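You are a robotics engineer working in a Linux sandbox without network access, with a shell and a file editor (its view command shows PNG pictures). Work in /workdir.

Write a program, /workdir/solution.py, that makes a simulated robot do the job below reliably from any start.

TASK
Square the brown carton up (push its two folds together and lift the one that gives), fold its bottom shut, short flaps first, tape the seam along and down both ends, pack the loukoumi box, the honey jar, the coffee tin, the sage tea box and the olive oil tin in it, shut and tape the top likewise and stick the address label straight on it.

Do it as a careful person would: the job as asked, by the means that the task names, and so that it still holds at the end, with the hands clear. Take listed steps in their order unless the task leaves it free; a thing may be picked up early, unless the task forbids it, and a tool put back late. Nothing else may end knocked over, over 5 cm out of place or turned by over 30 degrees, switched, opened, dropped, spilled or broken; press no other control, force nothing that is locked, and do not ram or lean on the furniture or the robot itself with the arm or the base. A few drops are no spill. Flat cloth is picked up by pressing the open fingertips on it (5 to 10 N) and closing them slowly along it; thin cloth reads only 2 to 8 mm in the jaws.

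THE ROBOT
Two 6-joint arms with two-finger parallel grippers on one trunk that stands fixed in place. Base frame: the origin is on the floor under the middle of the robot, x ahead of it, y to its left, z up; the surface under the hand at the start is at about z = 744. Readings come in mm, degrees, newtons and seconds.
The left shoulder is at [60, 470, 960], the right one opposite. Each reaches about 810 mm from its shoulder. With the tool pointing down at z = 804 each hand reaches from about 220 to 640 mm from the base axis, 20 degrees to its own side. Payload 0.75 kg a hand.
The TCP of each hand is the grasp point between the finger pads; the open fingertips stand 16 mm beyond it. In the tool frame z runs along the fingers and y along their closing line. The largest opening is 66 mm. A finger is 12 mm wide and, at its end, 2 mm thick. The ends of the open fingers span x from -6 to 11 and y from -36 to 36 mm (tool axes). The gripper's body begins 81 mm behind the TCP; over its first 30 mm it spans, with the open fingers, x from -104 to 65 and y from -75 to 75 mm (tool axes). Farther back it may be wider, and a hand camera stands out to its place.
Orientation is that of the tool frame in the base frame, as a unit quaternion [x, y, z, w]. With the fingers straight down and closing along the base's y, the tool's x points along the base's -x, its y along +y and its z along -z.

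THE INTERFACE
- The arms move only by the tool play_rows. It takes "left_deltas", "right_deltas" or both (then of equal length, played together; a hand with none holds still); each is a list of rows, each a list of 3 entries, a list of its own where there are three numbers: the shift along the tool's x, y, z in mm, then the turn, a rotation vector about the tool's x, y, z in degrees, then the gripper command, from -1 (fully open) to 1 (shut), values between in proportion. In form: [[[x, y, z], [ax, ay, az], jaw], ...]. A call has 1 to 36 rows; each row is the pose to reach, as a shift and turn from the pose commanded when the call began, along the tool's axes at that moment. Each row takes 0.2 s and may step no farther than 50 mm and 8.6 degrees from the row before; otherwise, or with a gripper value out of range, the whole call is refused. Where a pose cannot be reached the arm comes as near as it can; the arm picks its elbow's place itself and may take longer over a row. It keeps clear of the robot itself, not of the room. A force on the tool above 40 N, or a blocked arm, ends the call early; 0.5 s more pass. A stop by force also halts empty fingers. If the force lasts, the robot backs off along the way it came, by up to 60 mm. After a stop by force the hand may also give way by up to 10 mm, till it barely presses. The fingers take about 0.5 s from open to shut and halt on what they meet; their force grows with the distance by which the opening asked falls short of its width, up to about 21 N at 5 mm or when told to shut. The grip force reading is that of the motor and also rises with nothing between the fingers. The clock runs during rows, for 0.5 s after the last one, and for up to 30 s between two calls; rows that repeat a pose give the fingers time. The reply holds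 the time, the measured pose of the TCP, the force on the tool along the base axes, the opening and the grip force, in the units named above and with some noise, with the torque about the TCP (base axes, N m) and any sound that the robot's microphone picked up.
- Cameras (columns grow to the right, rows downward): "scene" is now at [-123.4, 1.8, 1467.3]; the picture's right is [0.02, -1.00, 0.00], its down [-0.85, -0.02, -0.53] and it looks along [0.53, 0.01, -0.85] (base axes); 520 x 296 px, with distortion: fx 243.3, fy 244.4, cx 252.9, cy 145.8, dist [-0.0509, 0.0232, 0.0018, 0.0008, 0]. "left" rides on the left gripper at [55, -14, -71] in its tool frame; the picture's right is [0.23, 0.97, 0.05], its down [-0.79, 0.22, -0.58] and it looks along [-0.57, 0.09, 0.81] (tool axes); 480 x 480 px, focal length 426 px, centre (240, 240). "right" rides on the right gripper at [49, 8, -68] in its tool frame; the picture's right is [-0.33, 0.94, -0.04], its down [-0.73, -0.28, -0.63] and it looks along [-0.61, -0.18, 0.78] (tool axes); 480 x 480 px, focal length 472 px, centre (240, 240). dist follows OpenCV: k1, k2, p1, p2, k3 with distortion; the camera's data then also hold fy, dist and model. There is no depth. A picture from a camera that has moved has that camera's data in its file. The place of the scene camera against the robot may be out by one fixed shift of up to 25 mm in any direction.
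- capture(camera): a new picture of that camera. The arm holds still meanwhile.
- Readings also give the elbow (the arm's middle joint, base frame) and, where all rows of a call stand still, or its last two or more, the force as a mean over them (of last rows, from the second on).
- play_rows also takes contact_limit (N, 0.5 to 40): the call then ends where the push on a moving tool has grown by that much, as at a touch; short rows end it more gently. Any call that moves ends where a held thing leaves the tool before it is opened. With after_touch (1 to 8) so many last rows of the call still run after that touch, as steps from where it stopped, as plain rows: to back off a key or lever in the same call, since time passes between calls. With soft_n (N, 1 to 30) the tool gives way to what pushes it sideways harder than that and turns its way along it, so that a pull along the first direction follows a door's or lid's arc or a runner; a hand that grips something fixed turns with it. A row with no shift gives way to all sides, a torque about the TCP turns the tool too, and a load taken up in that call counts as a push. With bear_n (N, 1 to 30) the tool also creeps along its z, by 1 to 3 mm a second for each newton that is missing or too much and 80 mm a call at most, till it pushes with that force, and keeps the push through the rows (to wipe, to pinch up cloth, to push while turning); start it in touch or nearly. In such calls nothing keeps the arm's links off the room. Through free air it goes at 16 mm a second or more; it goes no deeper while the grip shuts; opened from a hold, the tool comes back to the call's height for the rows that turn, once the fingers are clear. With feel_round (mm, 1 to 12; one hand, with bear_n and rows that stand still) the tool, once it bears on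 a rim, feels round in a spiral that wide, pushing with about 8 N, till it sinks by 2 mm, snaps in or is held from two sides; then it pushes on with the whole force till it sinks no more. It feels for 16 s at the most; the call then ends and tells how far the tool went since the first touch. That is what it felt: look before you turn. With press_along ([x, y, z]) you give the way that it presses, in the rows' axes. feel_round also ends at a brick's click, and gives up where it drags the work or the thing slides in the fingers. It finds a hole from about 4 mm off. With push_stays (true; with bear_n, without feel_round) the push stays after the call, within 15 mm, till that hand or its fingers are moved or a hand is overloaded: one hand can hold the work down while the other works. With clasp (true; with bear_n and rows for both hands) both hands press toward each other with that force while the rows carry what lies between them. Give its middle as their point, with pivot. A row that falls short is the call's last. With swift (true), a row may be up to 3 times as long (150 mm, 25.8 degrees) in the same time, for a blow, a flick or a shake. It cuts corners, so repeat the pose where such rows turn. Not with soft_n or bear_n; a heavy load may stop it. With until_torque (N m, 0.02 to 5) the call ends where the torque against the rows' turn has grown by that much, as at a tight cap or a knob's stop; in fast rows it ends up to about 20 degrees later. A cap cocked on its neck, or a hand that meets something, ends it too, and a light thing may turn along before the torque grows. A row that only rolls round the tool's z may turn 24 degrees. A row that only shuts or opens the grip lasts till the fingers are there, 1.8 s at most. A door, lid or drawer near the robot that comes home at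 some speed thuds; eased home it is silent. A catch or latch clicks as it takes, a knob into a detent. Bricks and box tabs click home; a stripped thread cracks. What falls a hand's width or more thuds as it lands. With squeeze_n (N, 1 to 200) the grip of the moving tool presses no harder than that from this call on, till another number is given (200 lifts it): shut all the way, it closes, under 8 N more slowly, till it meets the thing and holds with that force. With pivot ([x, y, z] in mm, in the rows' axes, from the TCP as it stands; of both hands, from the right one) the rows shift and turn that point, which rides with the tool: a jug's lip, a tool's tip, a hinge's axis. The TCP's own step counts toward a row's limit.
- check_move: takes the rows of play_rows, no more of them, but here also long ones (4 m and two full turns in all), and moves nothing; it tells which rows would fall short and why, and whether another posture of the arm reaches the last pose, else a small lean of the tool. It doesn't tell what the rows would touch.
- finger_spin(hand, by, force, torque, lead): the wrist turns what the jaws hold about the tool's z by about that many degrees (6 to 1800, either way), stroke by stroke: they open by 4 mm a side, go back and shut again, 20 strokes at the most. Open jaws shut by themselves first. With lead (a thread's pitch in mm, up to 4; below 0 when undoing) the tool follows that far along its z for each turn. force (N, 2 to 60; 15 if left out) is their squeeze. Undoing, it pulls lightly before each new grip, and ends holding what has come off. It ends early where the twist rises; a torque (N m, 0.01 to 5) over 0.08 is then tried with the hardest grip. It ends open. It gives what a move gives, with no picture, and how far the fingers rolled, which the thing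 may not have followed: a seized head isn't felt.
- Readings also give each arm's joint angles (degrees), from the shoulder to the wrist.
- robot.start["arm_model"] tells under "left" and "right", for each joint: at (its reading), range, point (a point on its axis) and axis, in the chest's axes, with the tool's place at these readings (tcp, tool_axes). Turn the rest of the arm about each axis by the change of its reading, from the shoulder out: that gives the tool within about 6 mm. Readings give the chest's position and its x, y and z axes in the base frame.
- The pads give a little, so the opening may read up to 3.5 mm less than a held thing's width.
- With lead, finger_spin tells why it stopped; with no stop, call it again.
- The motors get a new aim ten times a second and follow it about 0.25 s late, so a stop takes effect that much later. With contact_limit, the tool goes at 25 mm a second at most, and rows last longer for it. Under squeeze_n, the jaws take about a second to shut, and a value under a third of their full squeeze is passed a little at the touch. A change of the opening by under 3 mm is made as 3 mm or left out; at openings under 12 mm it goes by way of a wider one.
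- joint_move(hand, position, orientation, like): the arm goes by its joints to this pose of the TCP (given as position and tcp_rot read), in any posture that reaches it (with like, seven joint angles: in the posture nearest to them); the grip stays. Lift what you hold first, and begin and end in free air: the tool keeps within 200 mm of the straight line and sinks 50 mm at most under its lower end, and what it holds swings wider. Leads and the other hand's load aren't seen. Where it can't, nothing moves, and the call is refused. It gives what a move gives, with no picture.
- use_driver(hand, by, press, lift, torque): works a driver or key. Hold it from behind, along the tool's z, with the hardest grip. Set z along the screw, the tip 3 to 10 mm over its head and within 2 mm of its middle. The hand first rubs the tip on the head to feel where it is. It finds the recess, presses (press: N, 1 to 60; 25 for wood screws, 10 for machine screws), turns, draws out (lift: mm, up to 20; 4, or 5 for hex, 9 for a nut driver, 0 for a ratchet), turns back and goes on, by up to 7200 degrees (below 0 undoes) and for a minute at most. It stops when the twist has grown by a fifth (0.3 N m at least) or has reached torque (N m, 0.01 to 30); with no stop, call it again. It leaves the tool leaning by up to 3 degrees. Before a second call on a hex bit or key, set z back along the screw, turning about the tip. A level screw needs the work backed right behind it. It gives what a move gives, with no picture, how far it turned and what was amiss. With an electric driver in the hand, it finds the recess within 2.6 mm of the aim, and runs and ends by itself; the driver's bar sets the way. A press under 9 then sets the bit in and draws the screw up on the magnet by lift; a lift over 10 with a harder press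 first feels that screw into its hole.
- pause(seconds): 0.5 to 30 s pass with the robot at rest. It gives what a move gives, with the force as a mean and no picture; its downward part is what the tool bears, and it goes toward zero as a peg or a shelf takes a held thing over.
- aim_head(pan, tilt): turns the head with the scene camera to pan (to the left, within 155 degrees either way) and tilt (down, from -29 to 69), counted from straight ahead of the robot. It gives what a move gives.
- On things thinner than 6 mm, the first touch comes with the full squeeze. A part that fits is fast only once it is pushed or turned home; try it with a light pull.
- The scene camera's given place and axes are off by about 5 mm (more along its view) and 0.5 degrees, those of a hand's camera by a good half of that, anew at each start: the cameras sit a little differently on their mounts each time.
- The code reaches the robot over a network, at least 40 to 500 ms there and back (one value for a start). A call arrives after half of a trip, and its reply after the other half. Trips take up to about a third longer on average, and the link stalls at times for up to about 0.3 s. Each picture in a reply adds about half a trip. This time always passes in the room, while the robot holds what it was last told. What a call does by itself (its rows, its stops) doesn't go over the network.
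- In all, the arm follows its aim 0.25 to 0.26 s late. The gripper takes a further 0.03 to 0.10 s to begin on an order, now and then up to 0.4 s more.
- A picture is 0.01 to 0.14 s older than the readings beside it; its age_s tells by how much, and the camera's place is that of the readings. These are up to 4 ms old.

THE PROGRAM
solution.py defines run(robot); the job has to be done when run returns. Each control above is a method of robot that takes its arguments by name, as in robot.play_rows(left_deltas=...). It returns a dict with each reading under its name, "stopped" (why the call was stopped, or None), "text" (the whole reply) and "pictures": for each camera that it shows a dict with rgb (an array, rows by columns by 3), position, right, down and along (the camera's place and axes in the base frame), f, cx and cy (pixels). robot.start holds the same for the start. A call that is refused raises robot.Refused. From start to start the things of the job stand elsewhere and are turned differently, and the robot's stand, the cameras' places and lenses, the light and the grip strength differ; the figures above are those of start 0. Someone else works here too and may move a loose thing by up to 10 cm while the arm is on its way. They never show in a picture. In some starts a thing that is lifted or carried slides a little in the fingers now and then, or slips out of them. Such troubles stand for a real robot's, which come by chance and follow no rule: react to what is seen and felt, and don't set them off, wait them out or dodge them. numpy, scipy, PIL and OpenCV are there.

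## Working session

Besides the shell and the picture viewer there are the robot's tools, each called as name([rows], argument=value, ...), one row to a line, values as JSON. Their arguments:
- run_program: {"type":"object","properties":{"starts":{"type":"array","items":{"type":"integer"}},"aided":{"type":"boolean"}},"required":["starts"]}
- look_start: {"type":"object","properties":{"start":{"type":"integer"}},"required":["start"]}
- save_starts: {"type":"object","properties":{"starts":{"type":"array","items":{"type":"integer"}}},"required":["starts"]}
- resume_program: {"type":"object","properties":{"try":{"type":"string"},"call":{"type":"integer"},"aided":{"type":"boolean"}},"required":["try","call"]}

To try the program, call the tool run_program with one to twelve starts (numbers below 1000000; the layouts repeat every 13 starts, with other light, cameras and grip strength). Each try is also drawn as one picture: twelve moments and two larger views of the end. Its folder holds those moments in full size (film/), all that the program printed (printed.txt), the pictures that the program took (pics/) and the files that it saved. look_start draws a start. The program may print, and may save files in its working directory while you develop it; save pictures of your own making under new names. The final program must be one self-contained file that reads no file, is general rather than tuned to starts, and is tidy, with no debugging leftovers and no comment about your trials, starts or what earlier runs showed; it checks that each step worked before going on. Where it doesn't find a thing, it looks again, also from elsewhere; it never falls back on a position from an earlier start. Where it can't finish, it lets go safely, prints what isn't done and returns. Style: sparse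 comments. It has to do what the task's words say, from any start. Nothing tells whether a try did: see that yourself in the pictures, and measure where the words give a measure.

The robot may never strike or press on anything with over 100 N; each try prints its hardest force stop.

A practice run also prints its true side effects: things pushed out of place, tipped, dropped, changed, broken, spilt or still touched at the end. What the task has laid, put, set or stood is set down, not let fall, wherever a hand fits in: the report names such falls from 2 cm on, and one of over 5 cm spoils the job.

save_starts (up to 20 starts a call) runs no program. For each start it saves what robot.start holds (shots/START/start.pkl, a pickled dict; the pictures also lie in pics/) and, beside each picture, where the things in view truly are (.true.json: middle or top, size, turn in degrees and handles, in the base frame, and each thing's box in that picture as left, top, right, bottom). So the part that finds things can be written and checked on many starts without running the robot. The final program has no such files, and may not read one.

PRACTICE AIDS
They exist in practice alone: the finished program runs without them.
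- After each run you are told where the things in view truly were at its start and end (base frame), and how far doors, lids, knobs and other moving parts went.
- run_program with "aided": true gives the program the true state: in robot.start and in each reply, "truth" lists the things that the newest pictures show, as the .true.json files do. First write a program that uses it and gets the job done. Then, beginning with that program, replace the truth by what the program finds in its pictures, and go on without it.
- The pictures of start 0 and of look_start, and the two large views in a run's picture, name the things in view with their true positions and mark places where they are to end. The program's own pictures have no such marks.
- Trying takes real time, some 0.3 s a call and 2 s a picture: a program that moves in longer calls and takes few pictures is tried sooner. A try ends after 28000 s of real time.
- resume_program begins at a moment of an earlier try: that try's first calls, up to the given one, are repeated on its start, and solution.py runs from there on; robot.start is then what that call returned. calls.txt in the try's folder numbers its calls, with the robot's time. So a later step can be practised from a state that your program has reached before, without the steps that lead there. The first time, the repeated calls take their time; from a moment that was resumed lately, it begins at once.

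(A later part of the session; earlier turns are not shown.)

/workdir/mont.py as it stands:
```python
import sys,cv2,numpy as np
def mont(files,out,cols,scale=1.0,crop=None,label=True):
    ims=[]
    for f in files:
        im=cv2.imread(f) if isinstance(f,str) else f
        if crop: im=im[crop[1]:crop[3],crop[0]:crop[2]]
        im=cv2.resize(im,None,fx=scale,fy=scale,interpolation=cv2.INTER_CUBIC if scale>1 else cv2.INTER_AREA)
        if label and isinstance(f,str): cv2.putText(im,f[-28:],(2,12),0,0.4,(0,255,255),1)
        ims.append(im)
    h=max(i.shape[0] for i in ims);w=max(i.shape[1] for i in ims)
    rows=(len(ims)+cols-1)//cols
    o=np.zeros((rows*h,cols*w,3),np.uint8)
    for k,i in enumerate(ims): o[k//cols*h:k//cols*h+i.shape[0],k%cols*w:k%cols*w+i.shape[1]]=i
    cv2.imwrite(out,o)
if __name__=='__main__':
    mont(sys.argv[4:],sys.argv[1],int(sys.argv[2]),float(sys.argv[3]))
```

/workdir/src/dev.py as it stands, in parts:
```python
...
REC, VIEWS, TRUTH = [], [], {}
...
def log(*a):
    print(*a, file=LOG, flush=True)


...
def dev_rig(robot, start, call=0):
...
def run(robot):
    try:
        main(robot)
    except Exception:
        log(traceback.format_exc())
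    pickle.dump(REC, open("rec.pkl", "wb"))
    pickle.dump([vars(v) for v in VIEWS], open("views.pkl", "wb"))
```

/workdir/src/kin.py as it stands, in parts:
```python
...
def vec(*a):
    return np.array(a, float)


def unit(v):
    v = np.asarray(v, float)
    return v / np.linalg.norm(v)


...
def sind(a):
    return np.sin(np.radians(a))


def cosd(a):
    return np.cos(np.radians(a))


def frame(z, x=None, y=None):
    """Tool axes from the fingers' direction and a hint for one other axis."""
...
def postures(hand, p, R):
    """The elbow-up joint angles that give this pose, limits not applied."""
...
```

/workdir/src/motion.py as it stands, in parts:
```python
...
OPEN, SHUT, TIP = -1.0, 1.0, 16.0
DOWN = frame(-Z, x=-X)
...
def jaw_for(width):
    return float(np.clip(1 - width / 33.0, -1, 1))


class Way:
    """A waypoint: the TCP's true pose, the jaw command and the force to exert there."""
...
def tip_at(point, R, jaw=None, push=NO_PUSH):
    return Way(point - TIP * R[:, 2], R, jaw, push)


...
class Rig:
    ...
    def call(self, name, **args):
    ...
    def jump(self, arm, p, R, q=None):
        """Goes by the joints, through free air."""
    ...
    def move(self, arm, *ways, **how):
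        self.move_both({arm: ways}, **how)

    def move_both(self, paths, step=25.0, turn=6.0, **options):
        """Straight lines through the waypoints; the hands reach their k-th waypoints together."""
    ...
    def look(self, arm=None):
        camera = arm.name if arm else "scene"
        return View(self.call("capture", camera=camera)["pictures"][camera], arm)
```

View /workdir/v/a.png

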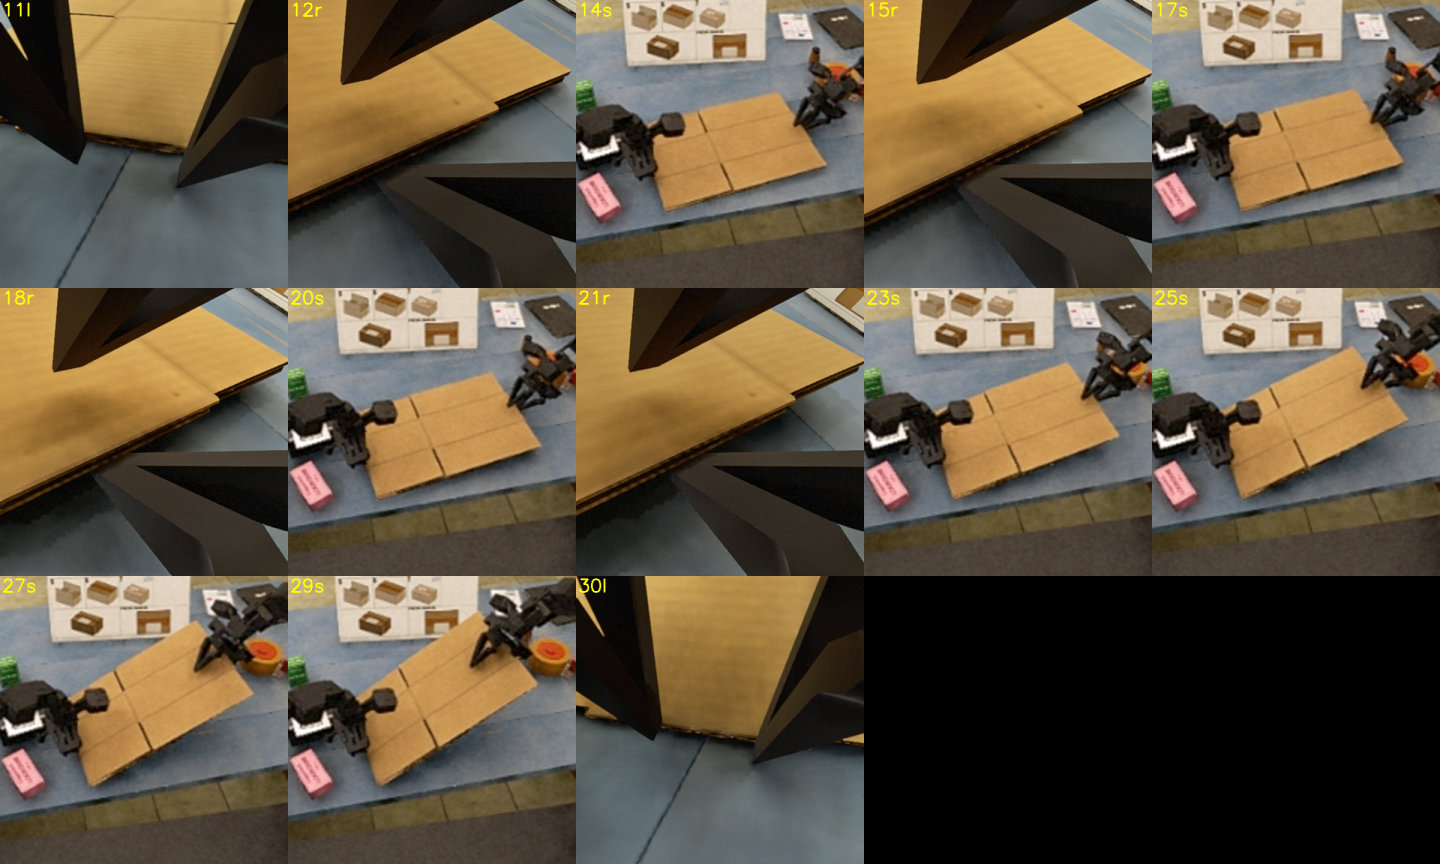

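```bash
cd /workdir; cat > e1.py <<'E'
def main(robot):
    g=dev_rig(robot,0,17);L,R=g.arms;T=g.table
    a=vec(cosd(-81),sind(-81),0);b=np.cross(Z,a);c=vec(462,-140,T)
    def P(u,v,z): return c+u*a+v*b+z*Z
    RL=frame(unit(a+b*.5)*sind(14)-Z*cosd(14),x=-a)
    RR=frame(-a*sind(45)-Z*cosd(45),y=-a)
    def F(u,z): return tip_at(P(u,0,z)+15*RR[:,1],RR)
    for k in range(1,9):
        g.move_both({L:[tip_at(P(-127+3*k,-10,0),RL)],R:[F(265-6*k,15)]},step=2)
        g.look()
        if TRUTH['brown carton left wall']['now']>5: break
    for t in (25,45,65,85,100,115):
        g.move(R,F(120+146*cosd(t),146*sind(t)),step=6)
        g.look()
    g.look(L);g.look(R)
    g.move(R,F(200,170),step=6)
    g.look()
    g.call('pause',seconds=10);g.look()
E
./mk e1.py
```

```text
(no output)
```

resume_program(try="009_start0", call=17, aided=true)

```text
start 0: the program ran to its end; ended at 30 s after 15 calls; force stops 1, the hardest at 40 N; side effects: gift carton is still touched; gift carton right is still touched; gift carton back is still touched; gift carton left is still touched; picture: runs/010_start0/film.png
truly, at the start (base frame, mm): loukoumi box middle [358.0, 102.0, 761.0], turned 27.0 degrees; brown carton inside top [418.0, -147.0, 828.0], turned -81.0 degrees; honey jar middle [561.0, 271.0, 775.0], turned -93.0 degrees; coffee tin middle [426.0, 236.0, 782.0], turned 5.0 degrees; sage tea box middle [335.0, 230.0, 779.0], turned -167.0 degrees; olive oil tin middle [671.0, 144.0, 782.0], turned -80.0 degrees; address label middle [486.0, 102.0, 819.0], turned -76.0 degrees; brown carton left bottom flap middle [370.0, -115.0, 753.0], turned to 0.0 degrees (shut 90.0, open 0.0); brown carton front bottom flap middle [372.0, -155.0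, 746.0], turned to 0.0 degrees (shut 90.0, open 0.0); label feeder middle [511.0, 108.0, 782.0], turned -76.0 degrees; brown carton left wall middle [456.0, -101.0, 753.0], turned to 2.0 degrees (shut 90.0, open 0.0); brown carton back bottom flap middle [398.0, -313.0, 756.0], turned to 0.0 degrees (shut 90.0, open 0.0); brown carton left top flap middle [542.0, -87.0, 753.0], turned to 0.0 degrees (shut 90.0, open 0.0); brown carton back wall middle [488.0, -298.0, 756.0], turned to 178.0 degrees (shut 90.0, open 0.0); brown carton front top flap middle [552.0, -126.0, 746.0], turned to 0.0 degrees (shut 90.0, open 0.0); brown carton back top flap middle [578.0, -284.0, 756.0], turned to 0.0 degrees (shut 90.0, open 0.0)
truly, at the end (base frame, mm): loukoumi box middle [358.0, 102.0, 761.0], turned 27.0 degrees; brown carton inside top [421.0, -140.0, 836.0], turned -81.0 degrees; honey jar middle [561.0, 271.0, 775.0], turned -93.0 degrees; coffee tin middle [426.0, 236.0, 782.0], turned 5.0 degrees; sage tea box middle [335.0, 230.0, 779.0], turned -167.0 degrees; olive oil tin middle [671.0, 144.0, 782.0], turned -80.0 degrees; address label middle [486.0, 102.0, 819.0], turned -76.0 degrees; brown carton right wall middle [498.0, -336.0, 772.0], turned to 2.0 degrees (shut 90.0, open 0.0); brown carton left wall middle [459.0, -99.0, 758.0], turned to 2.0 degrees (shut 90.0, open 0.0); brown carton back wall middle [491.0, -296.0, 776.0], turned to 178.0 degrees (shut 90.0, open 0.0); brown carton right top flap middle [584.0, -322.0, 772.0], turned to -0.0 degrees (shut 90.0, open 0.0); brown carton left bottom flap middle [373.0, -113.0, 758.0], turned to 0.0 degrees (shut 90.0, open 0.0); brown carton left top flap middle [546.0, -85.0, 758.0], turned to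 0.0 degrees (shut 90.0, open 0.0); brown carton back bottom flap middle [401.0, -310.0, 776.0], turned to 0.0 degrees (shut 90.0, open 0.0); brown carton back top flap middle [581.0, -281.0, 776.0], turned to 0.0 degrees (shut 90.0, open 0.0); label feeder middle [511.0, 108.0, 782.0], turned -76.0 degrees
truly, parts that move: brown carton left bottom flap turns from 90 (shut) to 0 (open) degrees: 0 at the start, 0 to 0 on the way, 0 at the end; brown carton front bottom flap turns from 90 (shut) to 0 (open) degrees: 0 at the start, 0 to 0 on the way, -0 at the end; brown carton left wall turns from 90 (shut) to 0 (open) degrees: 2 at the start, 2 to 2 on the way, 2 at the end; brown carton back bottom flap turns from 90 (shut) to 0 (open) degrees: 0 at the start, 0 to 0 on the way, 0 at the end; brown carton left top flap turns from 90 (shut) to 0 (open) degrees: 0 at the start, 0 to 0 on the way, 0 at the end; brown carton back wall turns from 90 (shut) to 0 (open) degrees: 178 at the start, 178 to 178 on the way, 178 at the end; brown carton front top flap turns from 90 (shut) to 0 (open) degrees: 0 at the start, 0 to 0 on the way, 0 at the end; brown carton back top flap turns from 90 (shut) to 0 (open) degrees: 0 at the start, 0 to 0 on the way, 0 at the end
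```

```bash
cd /workdir; ./lg | grep -v 'pic [lr]' | tail -n +3; python3 sheet.py last lrs
```

```text
20 l p [436 -12 765] e [5.2 4.1 5 ] [-0.1 -0.3 0.4] q [51 57 56 1 55 -26] F [-11 17 6] w 39.9
20 r p [503 -404 780] e [-0 -7.5 -0.8] [-0.4 0.3 -0.9] q [-9 45 89 46 70 -45] F [10 -3 -8] w 30.4
21 pic scene bbf=0 btf=0 bw=178 fbf=0 ftf=0 [in [416, -137, 833] y-81] lbf=0 ltf=0 lw=2
22 l p [437 -14 765] e [6.2 4.4 5.1] [-0.1 -0.3 0.3] q [51 58 54 1 56 -26] F [-13 18 7] w 40.3
22 r p [503 -397 781] e [1 -6.9 -0.2] [-0.3 0 -0.8] q [-8 44 90 47 69 -45] F [11 -3 -8] w 30.4
23 pic scene bbf=0 btf=0 bw=178 fbf=-0 ftf=0 [in [418, -138, 835] y-81] lbf=0 ltf=0 lw=2
24 l p [438 -15 764] e [6.6 6.5 5 ] [0.1 -0.2 0.3] q [51 58 53 1 56 -26] F [-15 21 8] w 40.3
24 r p [503 -396 781] e [2.7 -11.1 0.2] [-0.4 -0.2 -1 ] q [-8 44 90 47 69 -45] F [12 -6 -2] w 30.8
25 pic scene bbf=0 btf=0 bw=178 fbf=-0 ftf=0 [in [418, -138, 835] y-81] lbf=0 ltf=0 lw=2
26 l p [439 -16 765] e [6.8 8.6 5 ] [0.4 -0.1 0.2] q [51 59 52 1 57 -26] F [-16 24 10] w 40.7
26 r p [504 -396 782] e [4.2 -17 0.7] [-0.7 -0.5 -1.6] q [-8 44 90 47 68 -45] F [13 -8 -0] w 31.2
27 pic scene bbf=0 btf=0 bw=178 fbf=-0 ftf=0 [in [419, -139, 836] y-81] lbf=0 ltf=0 lw=2
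28 l p [440 -17 764] e [7.8 10.6 4.6] [0.8 -0 0.1] q [51 59 51 1 58 -26] F [-17 26 12] w 40.7
28 r p [504 -396 782] e [5.5 -23.1 1 ] [-0.8 -0.7 -2.2] q [-8 44 91 47 68 -45] F [12 -10 0] w 31.9
29 pic scene bbf=0 btf=0 bw=178 fbf=-0 ftf=0 [in [420, -139, 836] y-81] lbf=0 ltf=0 lw=2
30 l p [441 -18 765] e [8.2 12.7 5 ] [1.2 0.1 -0.1] q [51 60 49 1 59 -26] F [-20 30 13] w 41.0
30 r p [505 -396 783] e [7.4 -28.8 2.1] [-1 -1.1 -2.9] q [-8 43 91 48 67 -45] F [12 -13 -0] w 31.9
31 pic scene bbf=0 btf=0 bw=178 fbf=-0 ftf=0 [in [420, -140, 836] y-81] lbf=0 ltf=0 lw=2
32 !! ['stops so far: 1, the hardest at 40 N', 'stopped in row 3 (left hand): the force on the tool passed its limit at 40 N (the readings are from after the stop); the commanded pose is now the measured one']
32 l p [441 -19 764] e [7.7 14.8 4.9] [1.4 0.2 -0.5] q [51 61 48 1 60 -27] F [4 -3 4] w 40.3
32 r p [505 -396 783] e [8.5 -35.1 2 ] [-1 -1.2 -3.2] q [-8 43 92 48 67 -45] F [-5 1 0] w 32.3
Traceback (most recent call last):
 File "solution.py", line 534, in run
 main(robot)
 ~~~~^^^^^^^
 File "solution.py", line 548, in main
 g.move_both({L:[tip_at(P(-127+3*k,-10,0),RL)],R:[F(265-6*k,15)]},step=2)
 ~~~~~~~~~~~^^^^^^^^^^^^^^^^^^^^^^^^^^^^^^^^^^^^^^^^^^^^^^^^^^^^^^^^^^^^^
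 File "solution.py", line 422, in move_both
 self.play(rows, options)
 ~~~~~~~~~^^^^^^^^^^^^^^^
 File "solution.py", line 439, in play
 self.check(reply, rows)
 ~~~~~~~~~~^^^^^^^^^^^^^
 File "solution.py", line 499, in dev_check
 _check(self, reply, arms)
 ~~~~~~^^^^^^^^^^^^^^^^^^^
 File "solution.py", line 395, in check
 raise Trouble(f"the arm was stopped: {reply['stopped']}")
<run_path>.Trouble: the arm was stopped: stopped in row 3 (left hand): the force on the tool passed its limit at 40 N (the readings are from after the stop); the commanded pose is now the measured one

6
```

View /workdir/v/a.png

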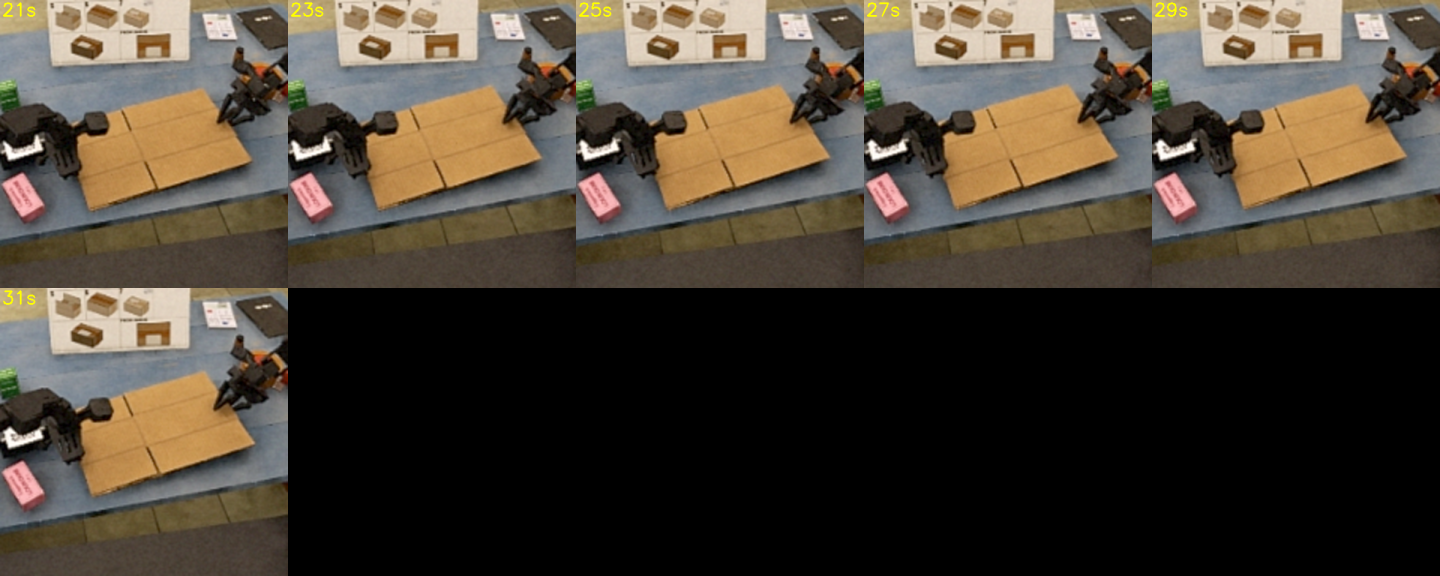

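```bash
cd /workdir; sed -i 's/        log(traceback.format_exc())/        e = traceback.format_exc().split("\\n"); log("\\n".join(l for l in e if "~~" not in l and "^^" not in l and not l.startswith("  File"))[-700:])/' src/dev.py
cat > e1.py <<'E'
def main(robot):
    g=dev_rig(robot,0);L,R=g.arms;T=g.table
    a=vec(cosd(-81),sind(-81),0);b=np.cross(Z,a);c=vec(462,-140,T)
    def P(u,v,z): return c+u*a+v*b+z*Z
    RL=frame(unit(a+b*.7)*sind(20)-Z*cosd(20),x=-a)
    RR=frame(b*sind(47)-Z*cosd(47),y=b)
    g.move_both({L:[Way(vec(330,300,1050),DOWN,jaw_for(60))],R:[Way(vec(380,-400,1050),DOWN,jaw_for(30))]})
    g.call('aim_head',pan=-8,tilt=48)
    def F(v,z,j=None,w=15,u=90): return tip_at(P(u,v,z)+w*RR[:,1],RR,j)
    log(postures('right',F(-140,0).p,RR))
    g.jump(R,F(-145,80).p,RR)
    g.jump(L,tip_at(P(-110,-20,100),RL).p,RL)
    g.move_both({L:[tip_at(P(-108,-20,20),RL)],R:[F(-145,12)]})
    g.move_both({L:[tip_at(P(-108,-20,6),RL)],R:[F(-145,-3)]},step=4)
    g.look(R)
    g.move(R,F(-138,2),F(-126,2),step=3);g.look(R)
    g.move(R,F(-122,7),step=1.5);g.look(R)
    for v,z in[(-122,15),(-120,30),(-112,50),(-100,70)]:
        g.move(R,F(v,z),step=3);g.look(R);g.look(L);g.look()
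    g.move(R,F(-150,75),step=6);g.look(L);g.look()
E
./mk e1.py
```

```text
(no output)
```

run_program(starts=[0], aided=true)

```text
start 0: the program ran to its end; ended at 28 s after 32 calls; force stops 0; side effects: gift carton left bottom is still touched; picture: runs/011_start0/film.png
truly, at the start (base frame, mm): loukoumi box middle [358.0, 102.0, 761.0], turned 27.0 degrees; brown carton inside top [418.0, -147.0, 828.0], turned -81.0 degrees; honey jar middle [561.0, 271.0, 775.0], turned -93.0 degrees; coffee tin middle [426.0, 236.0, 782.0], turned 5.0 degrees; sage tea box middle [335.0, 230.0, 779.0], turned -167.0 degrees; olive oil tin middle [671.0, 144.0, 782.0], turned -80.0 degrees; address label middle [486.0, 102.0, 819.0], turned -76.0 degrees; brown carton left bottom flap middle [370.0, -115.0, 753.0], turned to 0.0 degrees (shut 90.0, open 0.0); brown carton front bottom flap middle [372.0, -155.0, 746.0], turned to 0.0 degrees (shut 90.0, open 0.0); label feeder middle [511.0, 108.0, 782.0], turned -76.0 degrees; brown carton left wall middle [456.0, -101.0, 753.0], turned to 2.0 degrees (shut 90.0, open 0.0); brown carton back bottom flap middle [398.0, -313.0, 756.0], turned to 0.0 degrees (shut 90.0, open 0.0); brown carton left top flap middle [542.0, -87.0, 753.0], turned to 0.0 degrees (shut 90.0, open 0.0); brown carton back wall middle [488.0, -298.0, 756.0], turned to 178.0 degrees (shut 90.0, open 0.0); brown carton front top flap middle [552.0, -126.0, 746.0], turned to 0.0 degrees (shut 90.0, open 0.0); brown carton back top flap middle [578.0, -284.0, 756.0], turned to 0.0 degrees (shut 90.0, open 0.0)
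truly, at the end (base frame, mm): brown carton middle [467.0, -141.0, 746.0], turned -79.0 degrees; loukoumi box middle [358.0, 102.0, 761.0], turned 27.0 degrees; brown carton inside top [423.0, -149.0, 828.0], turned -79.0 degrees; honey jar middle [561.0, 271.0, 775.0], turned -93.0 degrees; coffee tin middle [426.0, 236.0, 782.0], turned 5.0 degrees; sage tea box middle [335.0, 230.0, 779.0], turned -167.0 degrees; olive oil tin middle [671.0, 144.0, 782.0], turned -80.0 degrees; brown carton left wall middle [459.0, -101.0, 753.0], turned to 2.0 degrees (shut 90.0, open 0.0); brown carton left bottom flap middle [373.0, -118.0, 752.0], turned to 0.3 degrees (shut 90.0, open 0.0); brown carton back bottom flap middle [407.0, -315.0, 756.0], turned to -0.9 degrees (shut 90.0, open 0.0); brown carton front bottom flap middle [377.0, -158.0, 746.0], turned to 0.0 degrees (shut 90.0, open 0.0); brown carton left top flap middle [545.0, -85.0, 753.0], turned to 0.0 degrees (shut 90.0, open 0.0); brown carton right bottom flap middle [419.0, -353.0, 749.0], turned to -0.0 degrees (shut 90.0, open 0.0); label feeder middle [511.0, 108.0, 782.0], turned -76.0 degrees; brown carton back wall middle [497.0, -298.0, 756.0], turned to 178.0 degrees (shut 90.0, open 0.0); brown carton back top flap middle [587.0, -280.0, 755.0], turned to 0.1 degrees (shut 90.0, open 0.0)
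truly, parts that move: brown carton left bottom flap turns from 90 (shut) to 0 (open) degrees: 0 at the start, 0 to 0.4 on the way, 0.3 at the end; brown carton front bottom flap turns from 90 (shut) to 0 (open) degrees: 0 at the start, 0 to 0 on the way, 0 at the end; brown carton left wall turns from 90 (shut) to 0 (open) degrees: 2 at the start, 2 to 6.7 on the way, 2 at the end; brown carton back bottom flap turns from 90 (shut) to 0 (open) degrees: 0 at the start, -3 to 0 on the way, -0.9 at the end; brown carton left top flap turns from 90 (shut) to 0 (open) degrees: 0 at the start, 0 to 0 on the way, 0 at the end; brown carton back wall turns from 90 (shut) to 0 (open) degrees: 178 at the start, 173.3 to 178 on the way, 178 at the end; brown carton front top flap turns from 90 (shut) to 0 (open) degrees: 0 at the start, 0 to 0 on the way, 0 at the end; brown carton back top flap turns from 90 (shut) to 0 (open) degrees: 0 at the start, 0 to 0.1 on the way, 0.1 at the end
```

```bash
cd /workdir; ./lg | grep -v 'pic [lr]' | tail -n +5; python3 sheet.py last lr
```

```text
[array([56.1, 27.4, 144 , -126 , 41.5, -99.6]), array([56.1, 27.4, 144 , 54 , -41.5, 80.4])]
5 r p [331 -253 844] e [-0.5 -1.3 -1.4] [-0.2 -0.1 -0.1] q [57 7 146 -103 34 -129] F [1 2 2] w 30.0
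6 l p [420 -32 861] e [-1.6 -1.1 1.7] [-0.1 -0.2 -0.1] q [55 46 59 -3 57 -22] F [-9 14 0] w 60.0
7 l p [421 -33 782] e [-0.9 -0.2 2.6] [-0.2 -0.3 -0.4] q [55 53 61 -4 47 -22] F [2 -2 4] w 60.0
7 r p [331 -250 779] e [0.1 1.5 1.1] [0 -0 0.2] q [57 24 145 -122 40 -105] F [-3 -3 5] w 30.0
8 l p [422 -33 774] e [0.1 -1 9 ] [-0.4 -0.5 -0.3] q [55 54 61 -4 46 -21] F [-7 10 13] w 59.7
8 r p [331 -250 767] e [-0.2 1.6 4.3] [-0.1 -0.5 0.3] q [58 27 145 -125 42 -102] F [-15 -8 25] w 28.9
10 r p [349 -247 768] e [-1.5 1.4 -0 ] [-0.3 0.1 0.6] q [54 27 142 -126 40 -104] F [-5 -4 4] w 29.6
12 r p [354 -248 773] e [-0.3 -0.2 0.3] [0.1 0.1 -0 ] q [53 26 142 -126 39 -106] F [-4 -3 -8] w 30.4
14 r p [354 -250 780] e [-0.6 -1.4 -0.4] [0 0.1 -0 ] q [53 24 142 -124 38 -107] F [2 6 -10] w 30.0
17 pic scene [carton [466, -141, 746] y-80 t0] bbf=-2 btf=0 bw=177 fbf=0 ftf=0 [in [422, -149, 828] y-80] lbf=0 ltf=0 lw=3 rbf=-0
18 r p [354 -249 794] e [-1.7 -1.5 -1.7] [0 0.2 0.1] q [53 21 143 -121 36 -112] F [2 6 -10] w 30.4
21 pic scene [carton [467, -141, 747] y-79 t1] bbf=-3 btf=0 bw=173 fbf=-0 [in [423, -148, 829] y-79] lbf=0 ltf=0 lw=7 rbf=-0
22 r p [364 -247 817] e [-0.2 -0.1 1.1] [0 0.1 0.2] q [52 16 141 -115 33 -120] F [-2 -0 -7] w 30.0
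25 pic scene [carton [467, -140, 746] y-79 t0] bbf=-1 btf=0 bw=178 fbf=-0 [in [423, -149, 828] y-79] lbf=0 ltf=0 lw=2 rbf=-0 [gun [618, -587, 773] y40 t0]
26 r p [376 -244 837] e [0.2 0.8 1.3] [-0 0.2 0.2] q [50 13 139 -109 30 -130] F [-2 2 -7] w 30.0
29 pic scene [carton [467, -141, 746] y-79 t0] bbf=-1 btf=0 bw=178 fbf=0 [in [423, -149, 828] y-79] lbf=0 ltf=0 lw=2 [gun [618, -587, 773] y40 t0]
30 r p [327 -255 841] e [0 -2.2 0.3] [0.2 -0.2 -0.4] q [58 8 147 -104 35 -126] F [6 5 -6] w 30.0
32 pic scene [carton [467, -141, 746] y-79 t0] bbf=-1 btf=0 bw=178 fbf=0 [in [423, -149, 828] y-79] lbf=0 ltf=0 lw=2 [gun [618, -587, 773] y40 t0]
12
```

View /workdir/v/a.png

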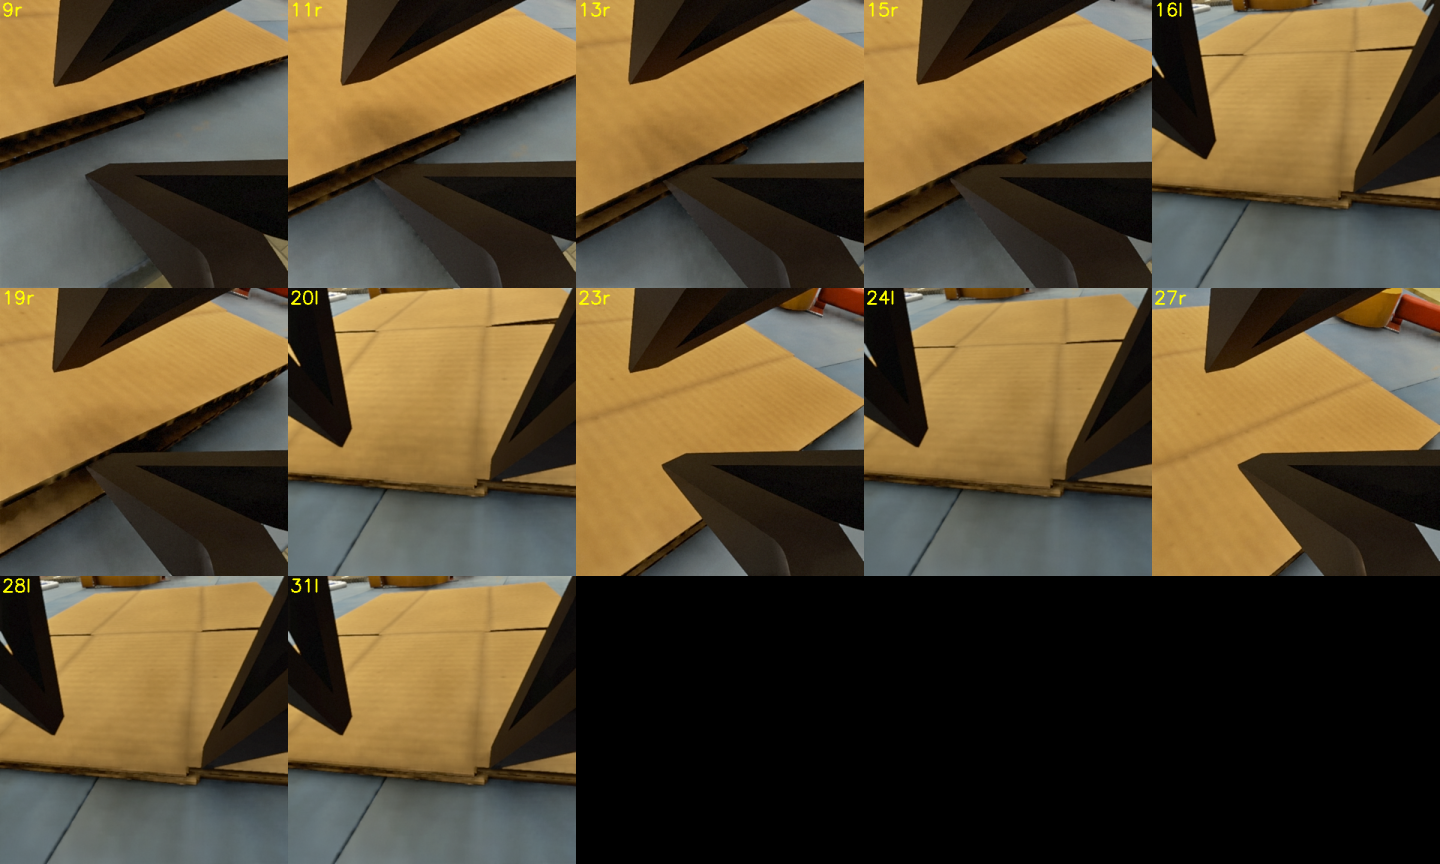

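```bash
cd /workdir; cat > e1.py <<'E'
def main(robot):
    g=dev_rig(robot,0);L,R=g.arms;T=g.table
    a=vec(cosd(-81),sind(-81),0);b=np.cross(Z,a);c=vec(462,-140,T)
    def P(u,v,z): return c+u*a+v*b+z*Z
    RL=frame(a*sind(8)-Z*cosd(8),x=-a)
    RR=frame(-a*sind(25)-Z*cosd(25),y=-a)
    g.move_both({L:[Way(vec(330,300,1050),DOWN,jaw_for(36))],R:[Way(vec(380,-400,1050),DOWN,OPEN)]})
    g.call('aim_head',pan=-8,tilt=48)
    V=-85
    def F(u,z): return tip_at(P(u,V,z)+33*RR[:,1],RR)
    g.jump(R,F(300,100).p,RR)
    g.jump(L,tip_at(P(-140,V,100),RL).p,RL)
    g.move_both({L:[tip_at(P(-130,V,20),RL)],R:[F(300,20)]})
    g.move_both({L:[tip_at(P(-130,V,-4),RL)],R:[F(300,-2)]},step=4)
    g.move(R,F(280,0),F(264,0),step=4)
    g.look(L);g.look(R)
    g.move(R,F(258,30),step=3);g.look();g.look(L);g.look(R)
    for k in range(1,8):
        g.move(R,F(258-7*k,30),step=2)
        g.look()
        if TRUTH['brown carton left wall']['now']>5: break
    g.look(L);g.look(R)
    for t in (25,45,65,85,100):
        g.move(R,F(102+160*cosd(t),160*sind(t)-8),step=6)
        g.look()
    g.look(L);g.look(R)
    g.move(R,F(200,170),step=6)
    g.look()
    g.call('pause',seconds=10);g.look()
E
./mk e1.py
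```

```text
(no output)
```

run_program(starts=[0], aided=true)

```text
start 0: the program ran to its end; ended at 40 s after 40 calls; force stops 0; side effects: gift carton left bottom is still touched; gift carton right bottom is still touched; picture: runs/012_start0/film.png
truly, at the start (base frame, mm): loukoumi box middle [358.0, 102.0, 761.0], turned 27.0 degrees; brown carton inside top [418.0, -147.0, 828.0], turned -81.0 degrees; honey jar middle [561.0, 271.0, 775.0], turned -93.0 degrees; coffee tin middle [426.0, 236.0, 782.0], turned 5.0 degrees; sage tea box middle [335.0, 230.0, 779.0], turned -167.0 degrees; olive oil tin middle [671.0, 144.0, 782.0], turned -80.0 degrees; address label middle [486.0, 102.0, 819.0], turned -76.0 degrees; brown carton left bottom flap middle [370.0, -115.0, 753.0], turned to 0.0 degrees (shut 90.0, open 0.0); brown carton front bottom flap middle [372.0, -155.0, 746.0], turned to 0.0 degrees (shut 90.0, open 0.0); label feeder middle [511.0, 108.0, 782.0], turned -76.0 degrees; brown carton left wall middle [456.0, -101.0, 753.0], turned to 2.0 degrees (shut 90.0, open 0.0); brown carton back bottom flap middle [398.0, -313.0, 756.0], turned to 0.0 degrees (shut 90.0, open 0.0); brown carton left top flap middle [542.0, -87.0, 753.0], turned to 0.0 degrees (shut 90.0, open 0.0); brown carton back wall middle [488.0, -298.0, 756.0], turned to 178.0 degrees (shut 90.0, open 0.0); brown carton front top flap middle [552.0, -126.0, 746.0], turned to 0.0 degrees (shut 90.0, open 0.0); brown carton back top flap middle [578.0, -284.0, 756.0], turned to 0.0 degrees (shut 90.0, open 0.0)
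truly, at the end (base frame, mm): brown carton middle [471.0, -100.0, 815.0], turned -77.0 degrees; loukoumi box middle [358.0, 102.0, 761.0], turned 27.0 degrees; brown carton inside top [416.0, -64.0, 882.0], turned -77.0 degrees; honey jar middle [561.0, 271.0, 775.0], turned -93.0 degrees; coffee tin middle [426.0, 236.0, 782.0], turned 5.0 degrees; sage tea box middle [335.0, 230.0, 779.0], turned -167.0 degrees; olive oil tin middle [671.0, 144.0, 782.0], turned -80.0 degrees; address label middle [486.0, 102.0, 819.0], turned -76.0 degrees; brown carton back bottom flap middle [410.0, -242.0, 916.0], turned to -1.7 degrees (shut 90.0, open 0.0); brown carton left bottom flap middle [377.0, -85.0, 797.0], turned to 1.4 degrees (shut 90.0, open 0.0); brown carton back wall middle [499.0, -222.0, 915.0], turned to 178.0 degrees (shut 90.0, open 0.0); brown carton front bottom flap middle [382.0, -122.0, 814.0], turned to -1.2 degrees (shut 90.0, open 0.0); brown carton left wall middle [462.0, -64.0, 797.0], turned to 2.0 degrees (shut 90.0, open 0.0); brown carton back top flap middle [588.0, -201.0, 915.0], turned to 0.0 degrees (shut 90.0, open 0.0); brown carton left top flap middle [547.0, -44.0, 797.0], turned to 0.0 degrees (shut 90.0, open 0.0); label feeder middle [511.0, 108.0, 782.0], turned -76.0 degrees
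truly, parts that move: brown carton left bottom flap turns from 90 (shut) to 0 (open) degrees: 0 at the start, 0 to 1.4 on the way, 1.4 at the end; brown carton front bottom flap turns from 90 (shut) to 0 (open) degrees: 0 at the start, -1.2 to 0 on the way, -1.2 at the end; brown carton left wall turns from 90 (shut) to 0 (open) degrees: 2 at the start, 2 to 2 on the way, 2 at the end; brown carton back bottom flap turns from 90 (shut) to 0 (open) degrees: 0 at the start, -1.7 to 0 on the way, -1.7 at the end; brown carton left top flap turns from 90 (shut) to 0 (open) degrees: 0 at the start, 0 to 0 on the way, 0 at the end; brown carton back wall turns from 90 (shut) to 0 (open) degrees: 178 at the start, 178 to 178 on the way, 178 at the end; brown carton front top flap turns from 90 (shut) to 0 (open) degrees: 0 at the start, 0 to 0 on the way, 0 at the end; brown carton back top flap turns from 90 (shut) to 0 (open) degrees: 0 at the start, 0 to 0 on the way, 0 at the end
```

```bash
cd /workdir; ./lg | grep -v 'pic [lr]' | tail -n +9; python3 sheet.py last lrs 1 999 6 0.55
```

```text
8 l p [357 -24 761] e [-0.7 -1 5.5] [-0.2 0.1 0.2] q [57 54 62 5 59 -21] F [-9 16 9] w 35.7
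8 r p [421 -427 773] e [-0.4 0 2.5] [0.1 -0.1 -0.3] q [-6 29 115 34 49 -42] F [1 -1 10] w 65.4
9 r p [416 -394 773] e [0.2 -2.7 0.9] [-0.1 -0.1 -0.6] q [-1 28 116 36 46 -39] F [9 -2 -6] w 66.1
12 r p [414 -393 801] e [-0.6 -7.7 -1.7] [-0.1 0.4 -1 ] q [-1 23 116 34 50 -35] F [4 -4 -8] w 66.1
13 pic scene [carton [464, -131, 754] y-82 t4] bbf=0 btf=0 bw=178 fbf=-0 [in [419, -131, 836] y-82] lbf=0 ltf=0 lw=2
16 r p [417 -391 803] e [3.7 -13.1 1 ] [-0.6 -0.6 -1.5] q [-0 23 117 33 49 -34] F [9 -7 -4] w 66.1
17 pic scene [carton [465, -129, 755] y-82 t4] bbf=-0 btf=0 bw=178 fbf=-0 [in [420, -130, 837] y-82] lbf=0 ltf=0 lw=2 rbf=0
18 r p [418 -391 804] e [5.2 -19.3 1.2] [-0.8 -0.9 -2 ] q [-0 22 117 34 48 -34] F [6 -10 -2] w 66.1
19 pic scene [carton [465, -129, 755] y-82 t4] bbf=-0 btf=0 bw=178 fbf=-0 [in [420, -129, 837] y-82] lbf=0 ltf=0 lw=2 rbf=0
20 r p [418 -390 803] e [6.6 -25.7 1 ] [-1.1 -1 -2.5] q [0 22 117 34 48 -33] F [10 -13 -4] w 66.1
21 pic scene [carton [465, -129, 755] y-82 t4] bbf=-0 btf=0 bw=178 fbf=-0 [in [420, -129, 837] y-82] lbf=0 ltf=0 lw=2 rbf=0
22 r p [420 -390 804] e [9.6 -32.3 1.2] [-1.3 -1.4 -3.1] q [0 22 117 34 47 -33] F [10 -15 -4] w 66.1
23 pic scene [carton [466, -128, 755] y-81 t4] bbf=-0 btf=0 bw=178 fbf=-0 [in [421, -128, 837] y-81] lbf=1 ltf=0 lw=2 rbf=0
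24 r p [421 -390 803] e [11.6 -38.8 0.7] [-1.6 -1.7 -3.6] q [0 22 117 34 47 -32] F [11 -18 -3] w 66.1
25 pic scene [carton [466, -128, 755] y-81 t4] bbf=-0 btf=0 bw=178 fbf=-0 [in [421, -128, 837] y-81] lbf=0 ltf=0 lw=2 rbf=0
26 r p [422 -389 803] e [14.1 -44.9 0.5] [-1.8 -1.8 -4.1] q [1 22 117 34 46 -31] F [11 -20 -3] w 66.1
27 pic scene [carton [466, -127, 755] y-81 t4] bbf=-0 btf=0 bw=178 fbf=-0 [in [421, -128, 837] y-81] lbf=0 ltf=0 lw=2 rbf=0
28 r p [423 -388 803] e [15.9 -51.5 0.4] [-1.9 -2 -4.6] q [1 22 117 34 46 -31] F [11 -24 -4] w 66.1
29 pic scene [carton [466, -127, 755] y-81 t4] bbf=-0 btf=0 bw=178 fbf=-0 [in [421, -128, 837] y-81] lbf=0 ltf=0 lw=2 rbf=0
32 r p [417 -386 834] e [4.4 -11.5 1.5] [-0.4 -0.8 -0.9] q [0 19 116 32 53 -31] F [2 -4 -6] w 66.1
33 pic scene [carton [465, -126, 764] y-82 t9] bbf=-0 btf=0 bw=178 fbf=-0 [in [419, -121, 845] y-82] lbf=1 ltf=0 lw=2
34 r p [416 -365 879] e [7.7 -21.7 1.6] [-1 -1.1 -2.1] q [4 12 114 29 58 -22] F [1 -9 -3] w 66.1
35 pic scene [carton [466, -122, 782] y-81 t18] bbf=-0 btf=0 bw=178 fbf=-1 lbf=1 ltf=0 lw=2 [gun [618, -587, 773] y40 t0]
36 r p [401 -301 911] e [0.4 -2.7 1.6] [-0.3 -0.3 0 ] q [14 9 112 29 60 -12] F [-0 -0 -4] w 66.1
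37 pic scene [carton [466, -111, 807] y-80 t31] bbf=-1 btf=0 bw=178 fbf=-1 [in [415, -78, 877] y-80] lbf=1 ltf=0 lw=2
38 r p [414 -280 931] e [21.8 -35.1 7.1] [-0.8 -2.3 -3.3] q [17 8 108 28 60 -5] F [-2 -19 10] w 66.1
39 pic scene [carton [468, -103, 815] y-78 t35] bbf=-1 btf=0 bw=178 fbf=-1 [in [415, -66, 882] y-78] lbf=1 ltf=0 lw=2
40 !! ['stops so far: 1', 'stopped in row 5 (right hand): the arm was blocked (hand on something outside); the commanded pose is now the measured one']
40 r p [426 -279 933] e [40.2 -75.1 10.7] [-1.1 -3.7 -4.7] q [17 9 106 27 58 -3] F [5 2 -0] w 66.1
Traceback (most recent call last):
<run_path>.Trouble: the arm was stopped: stopped in row 5 (right hand): the arm was blocked (hand on something outside); the commanded pose is now the measured one

18
```

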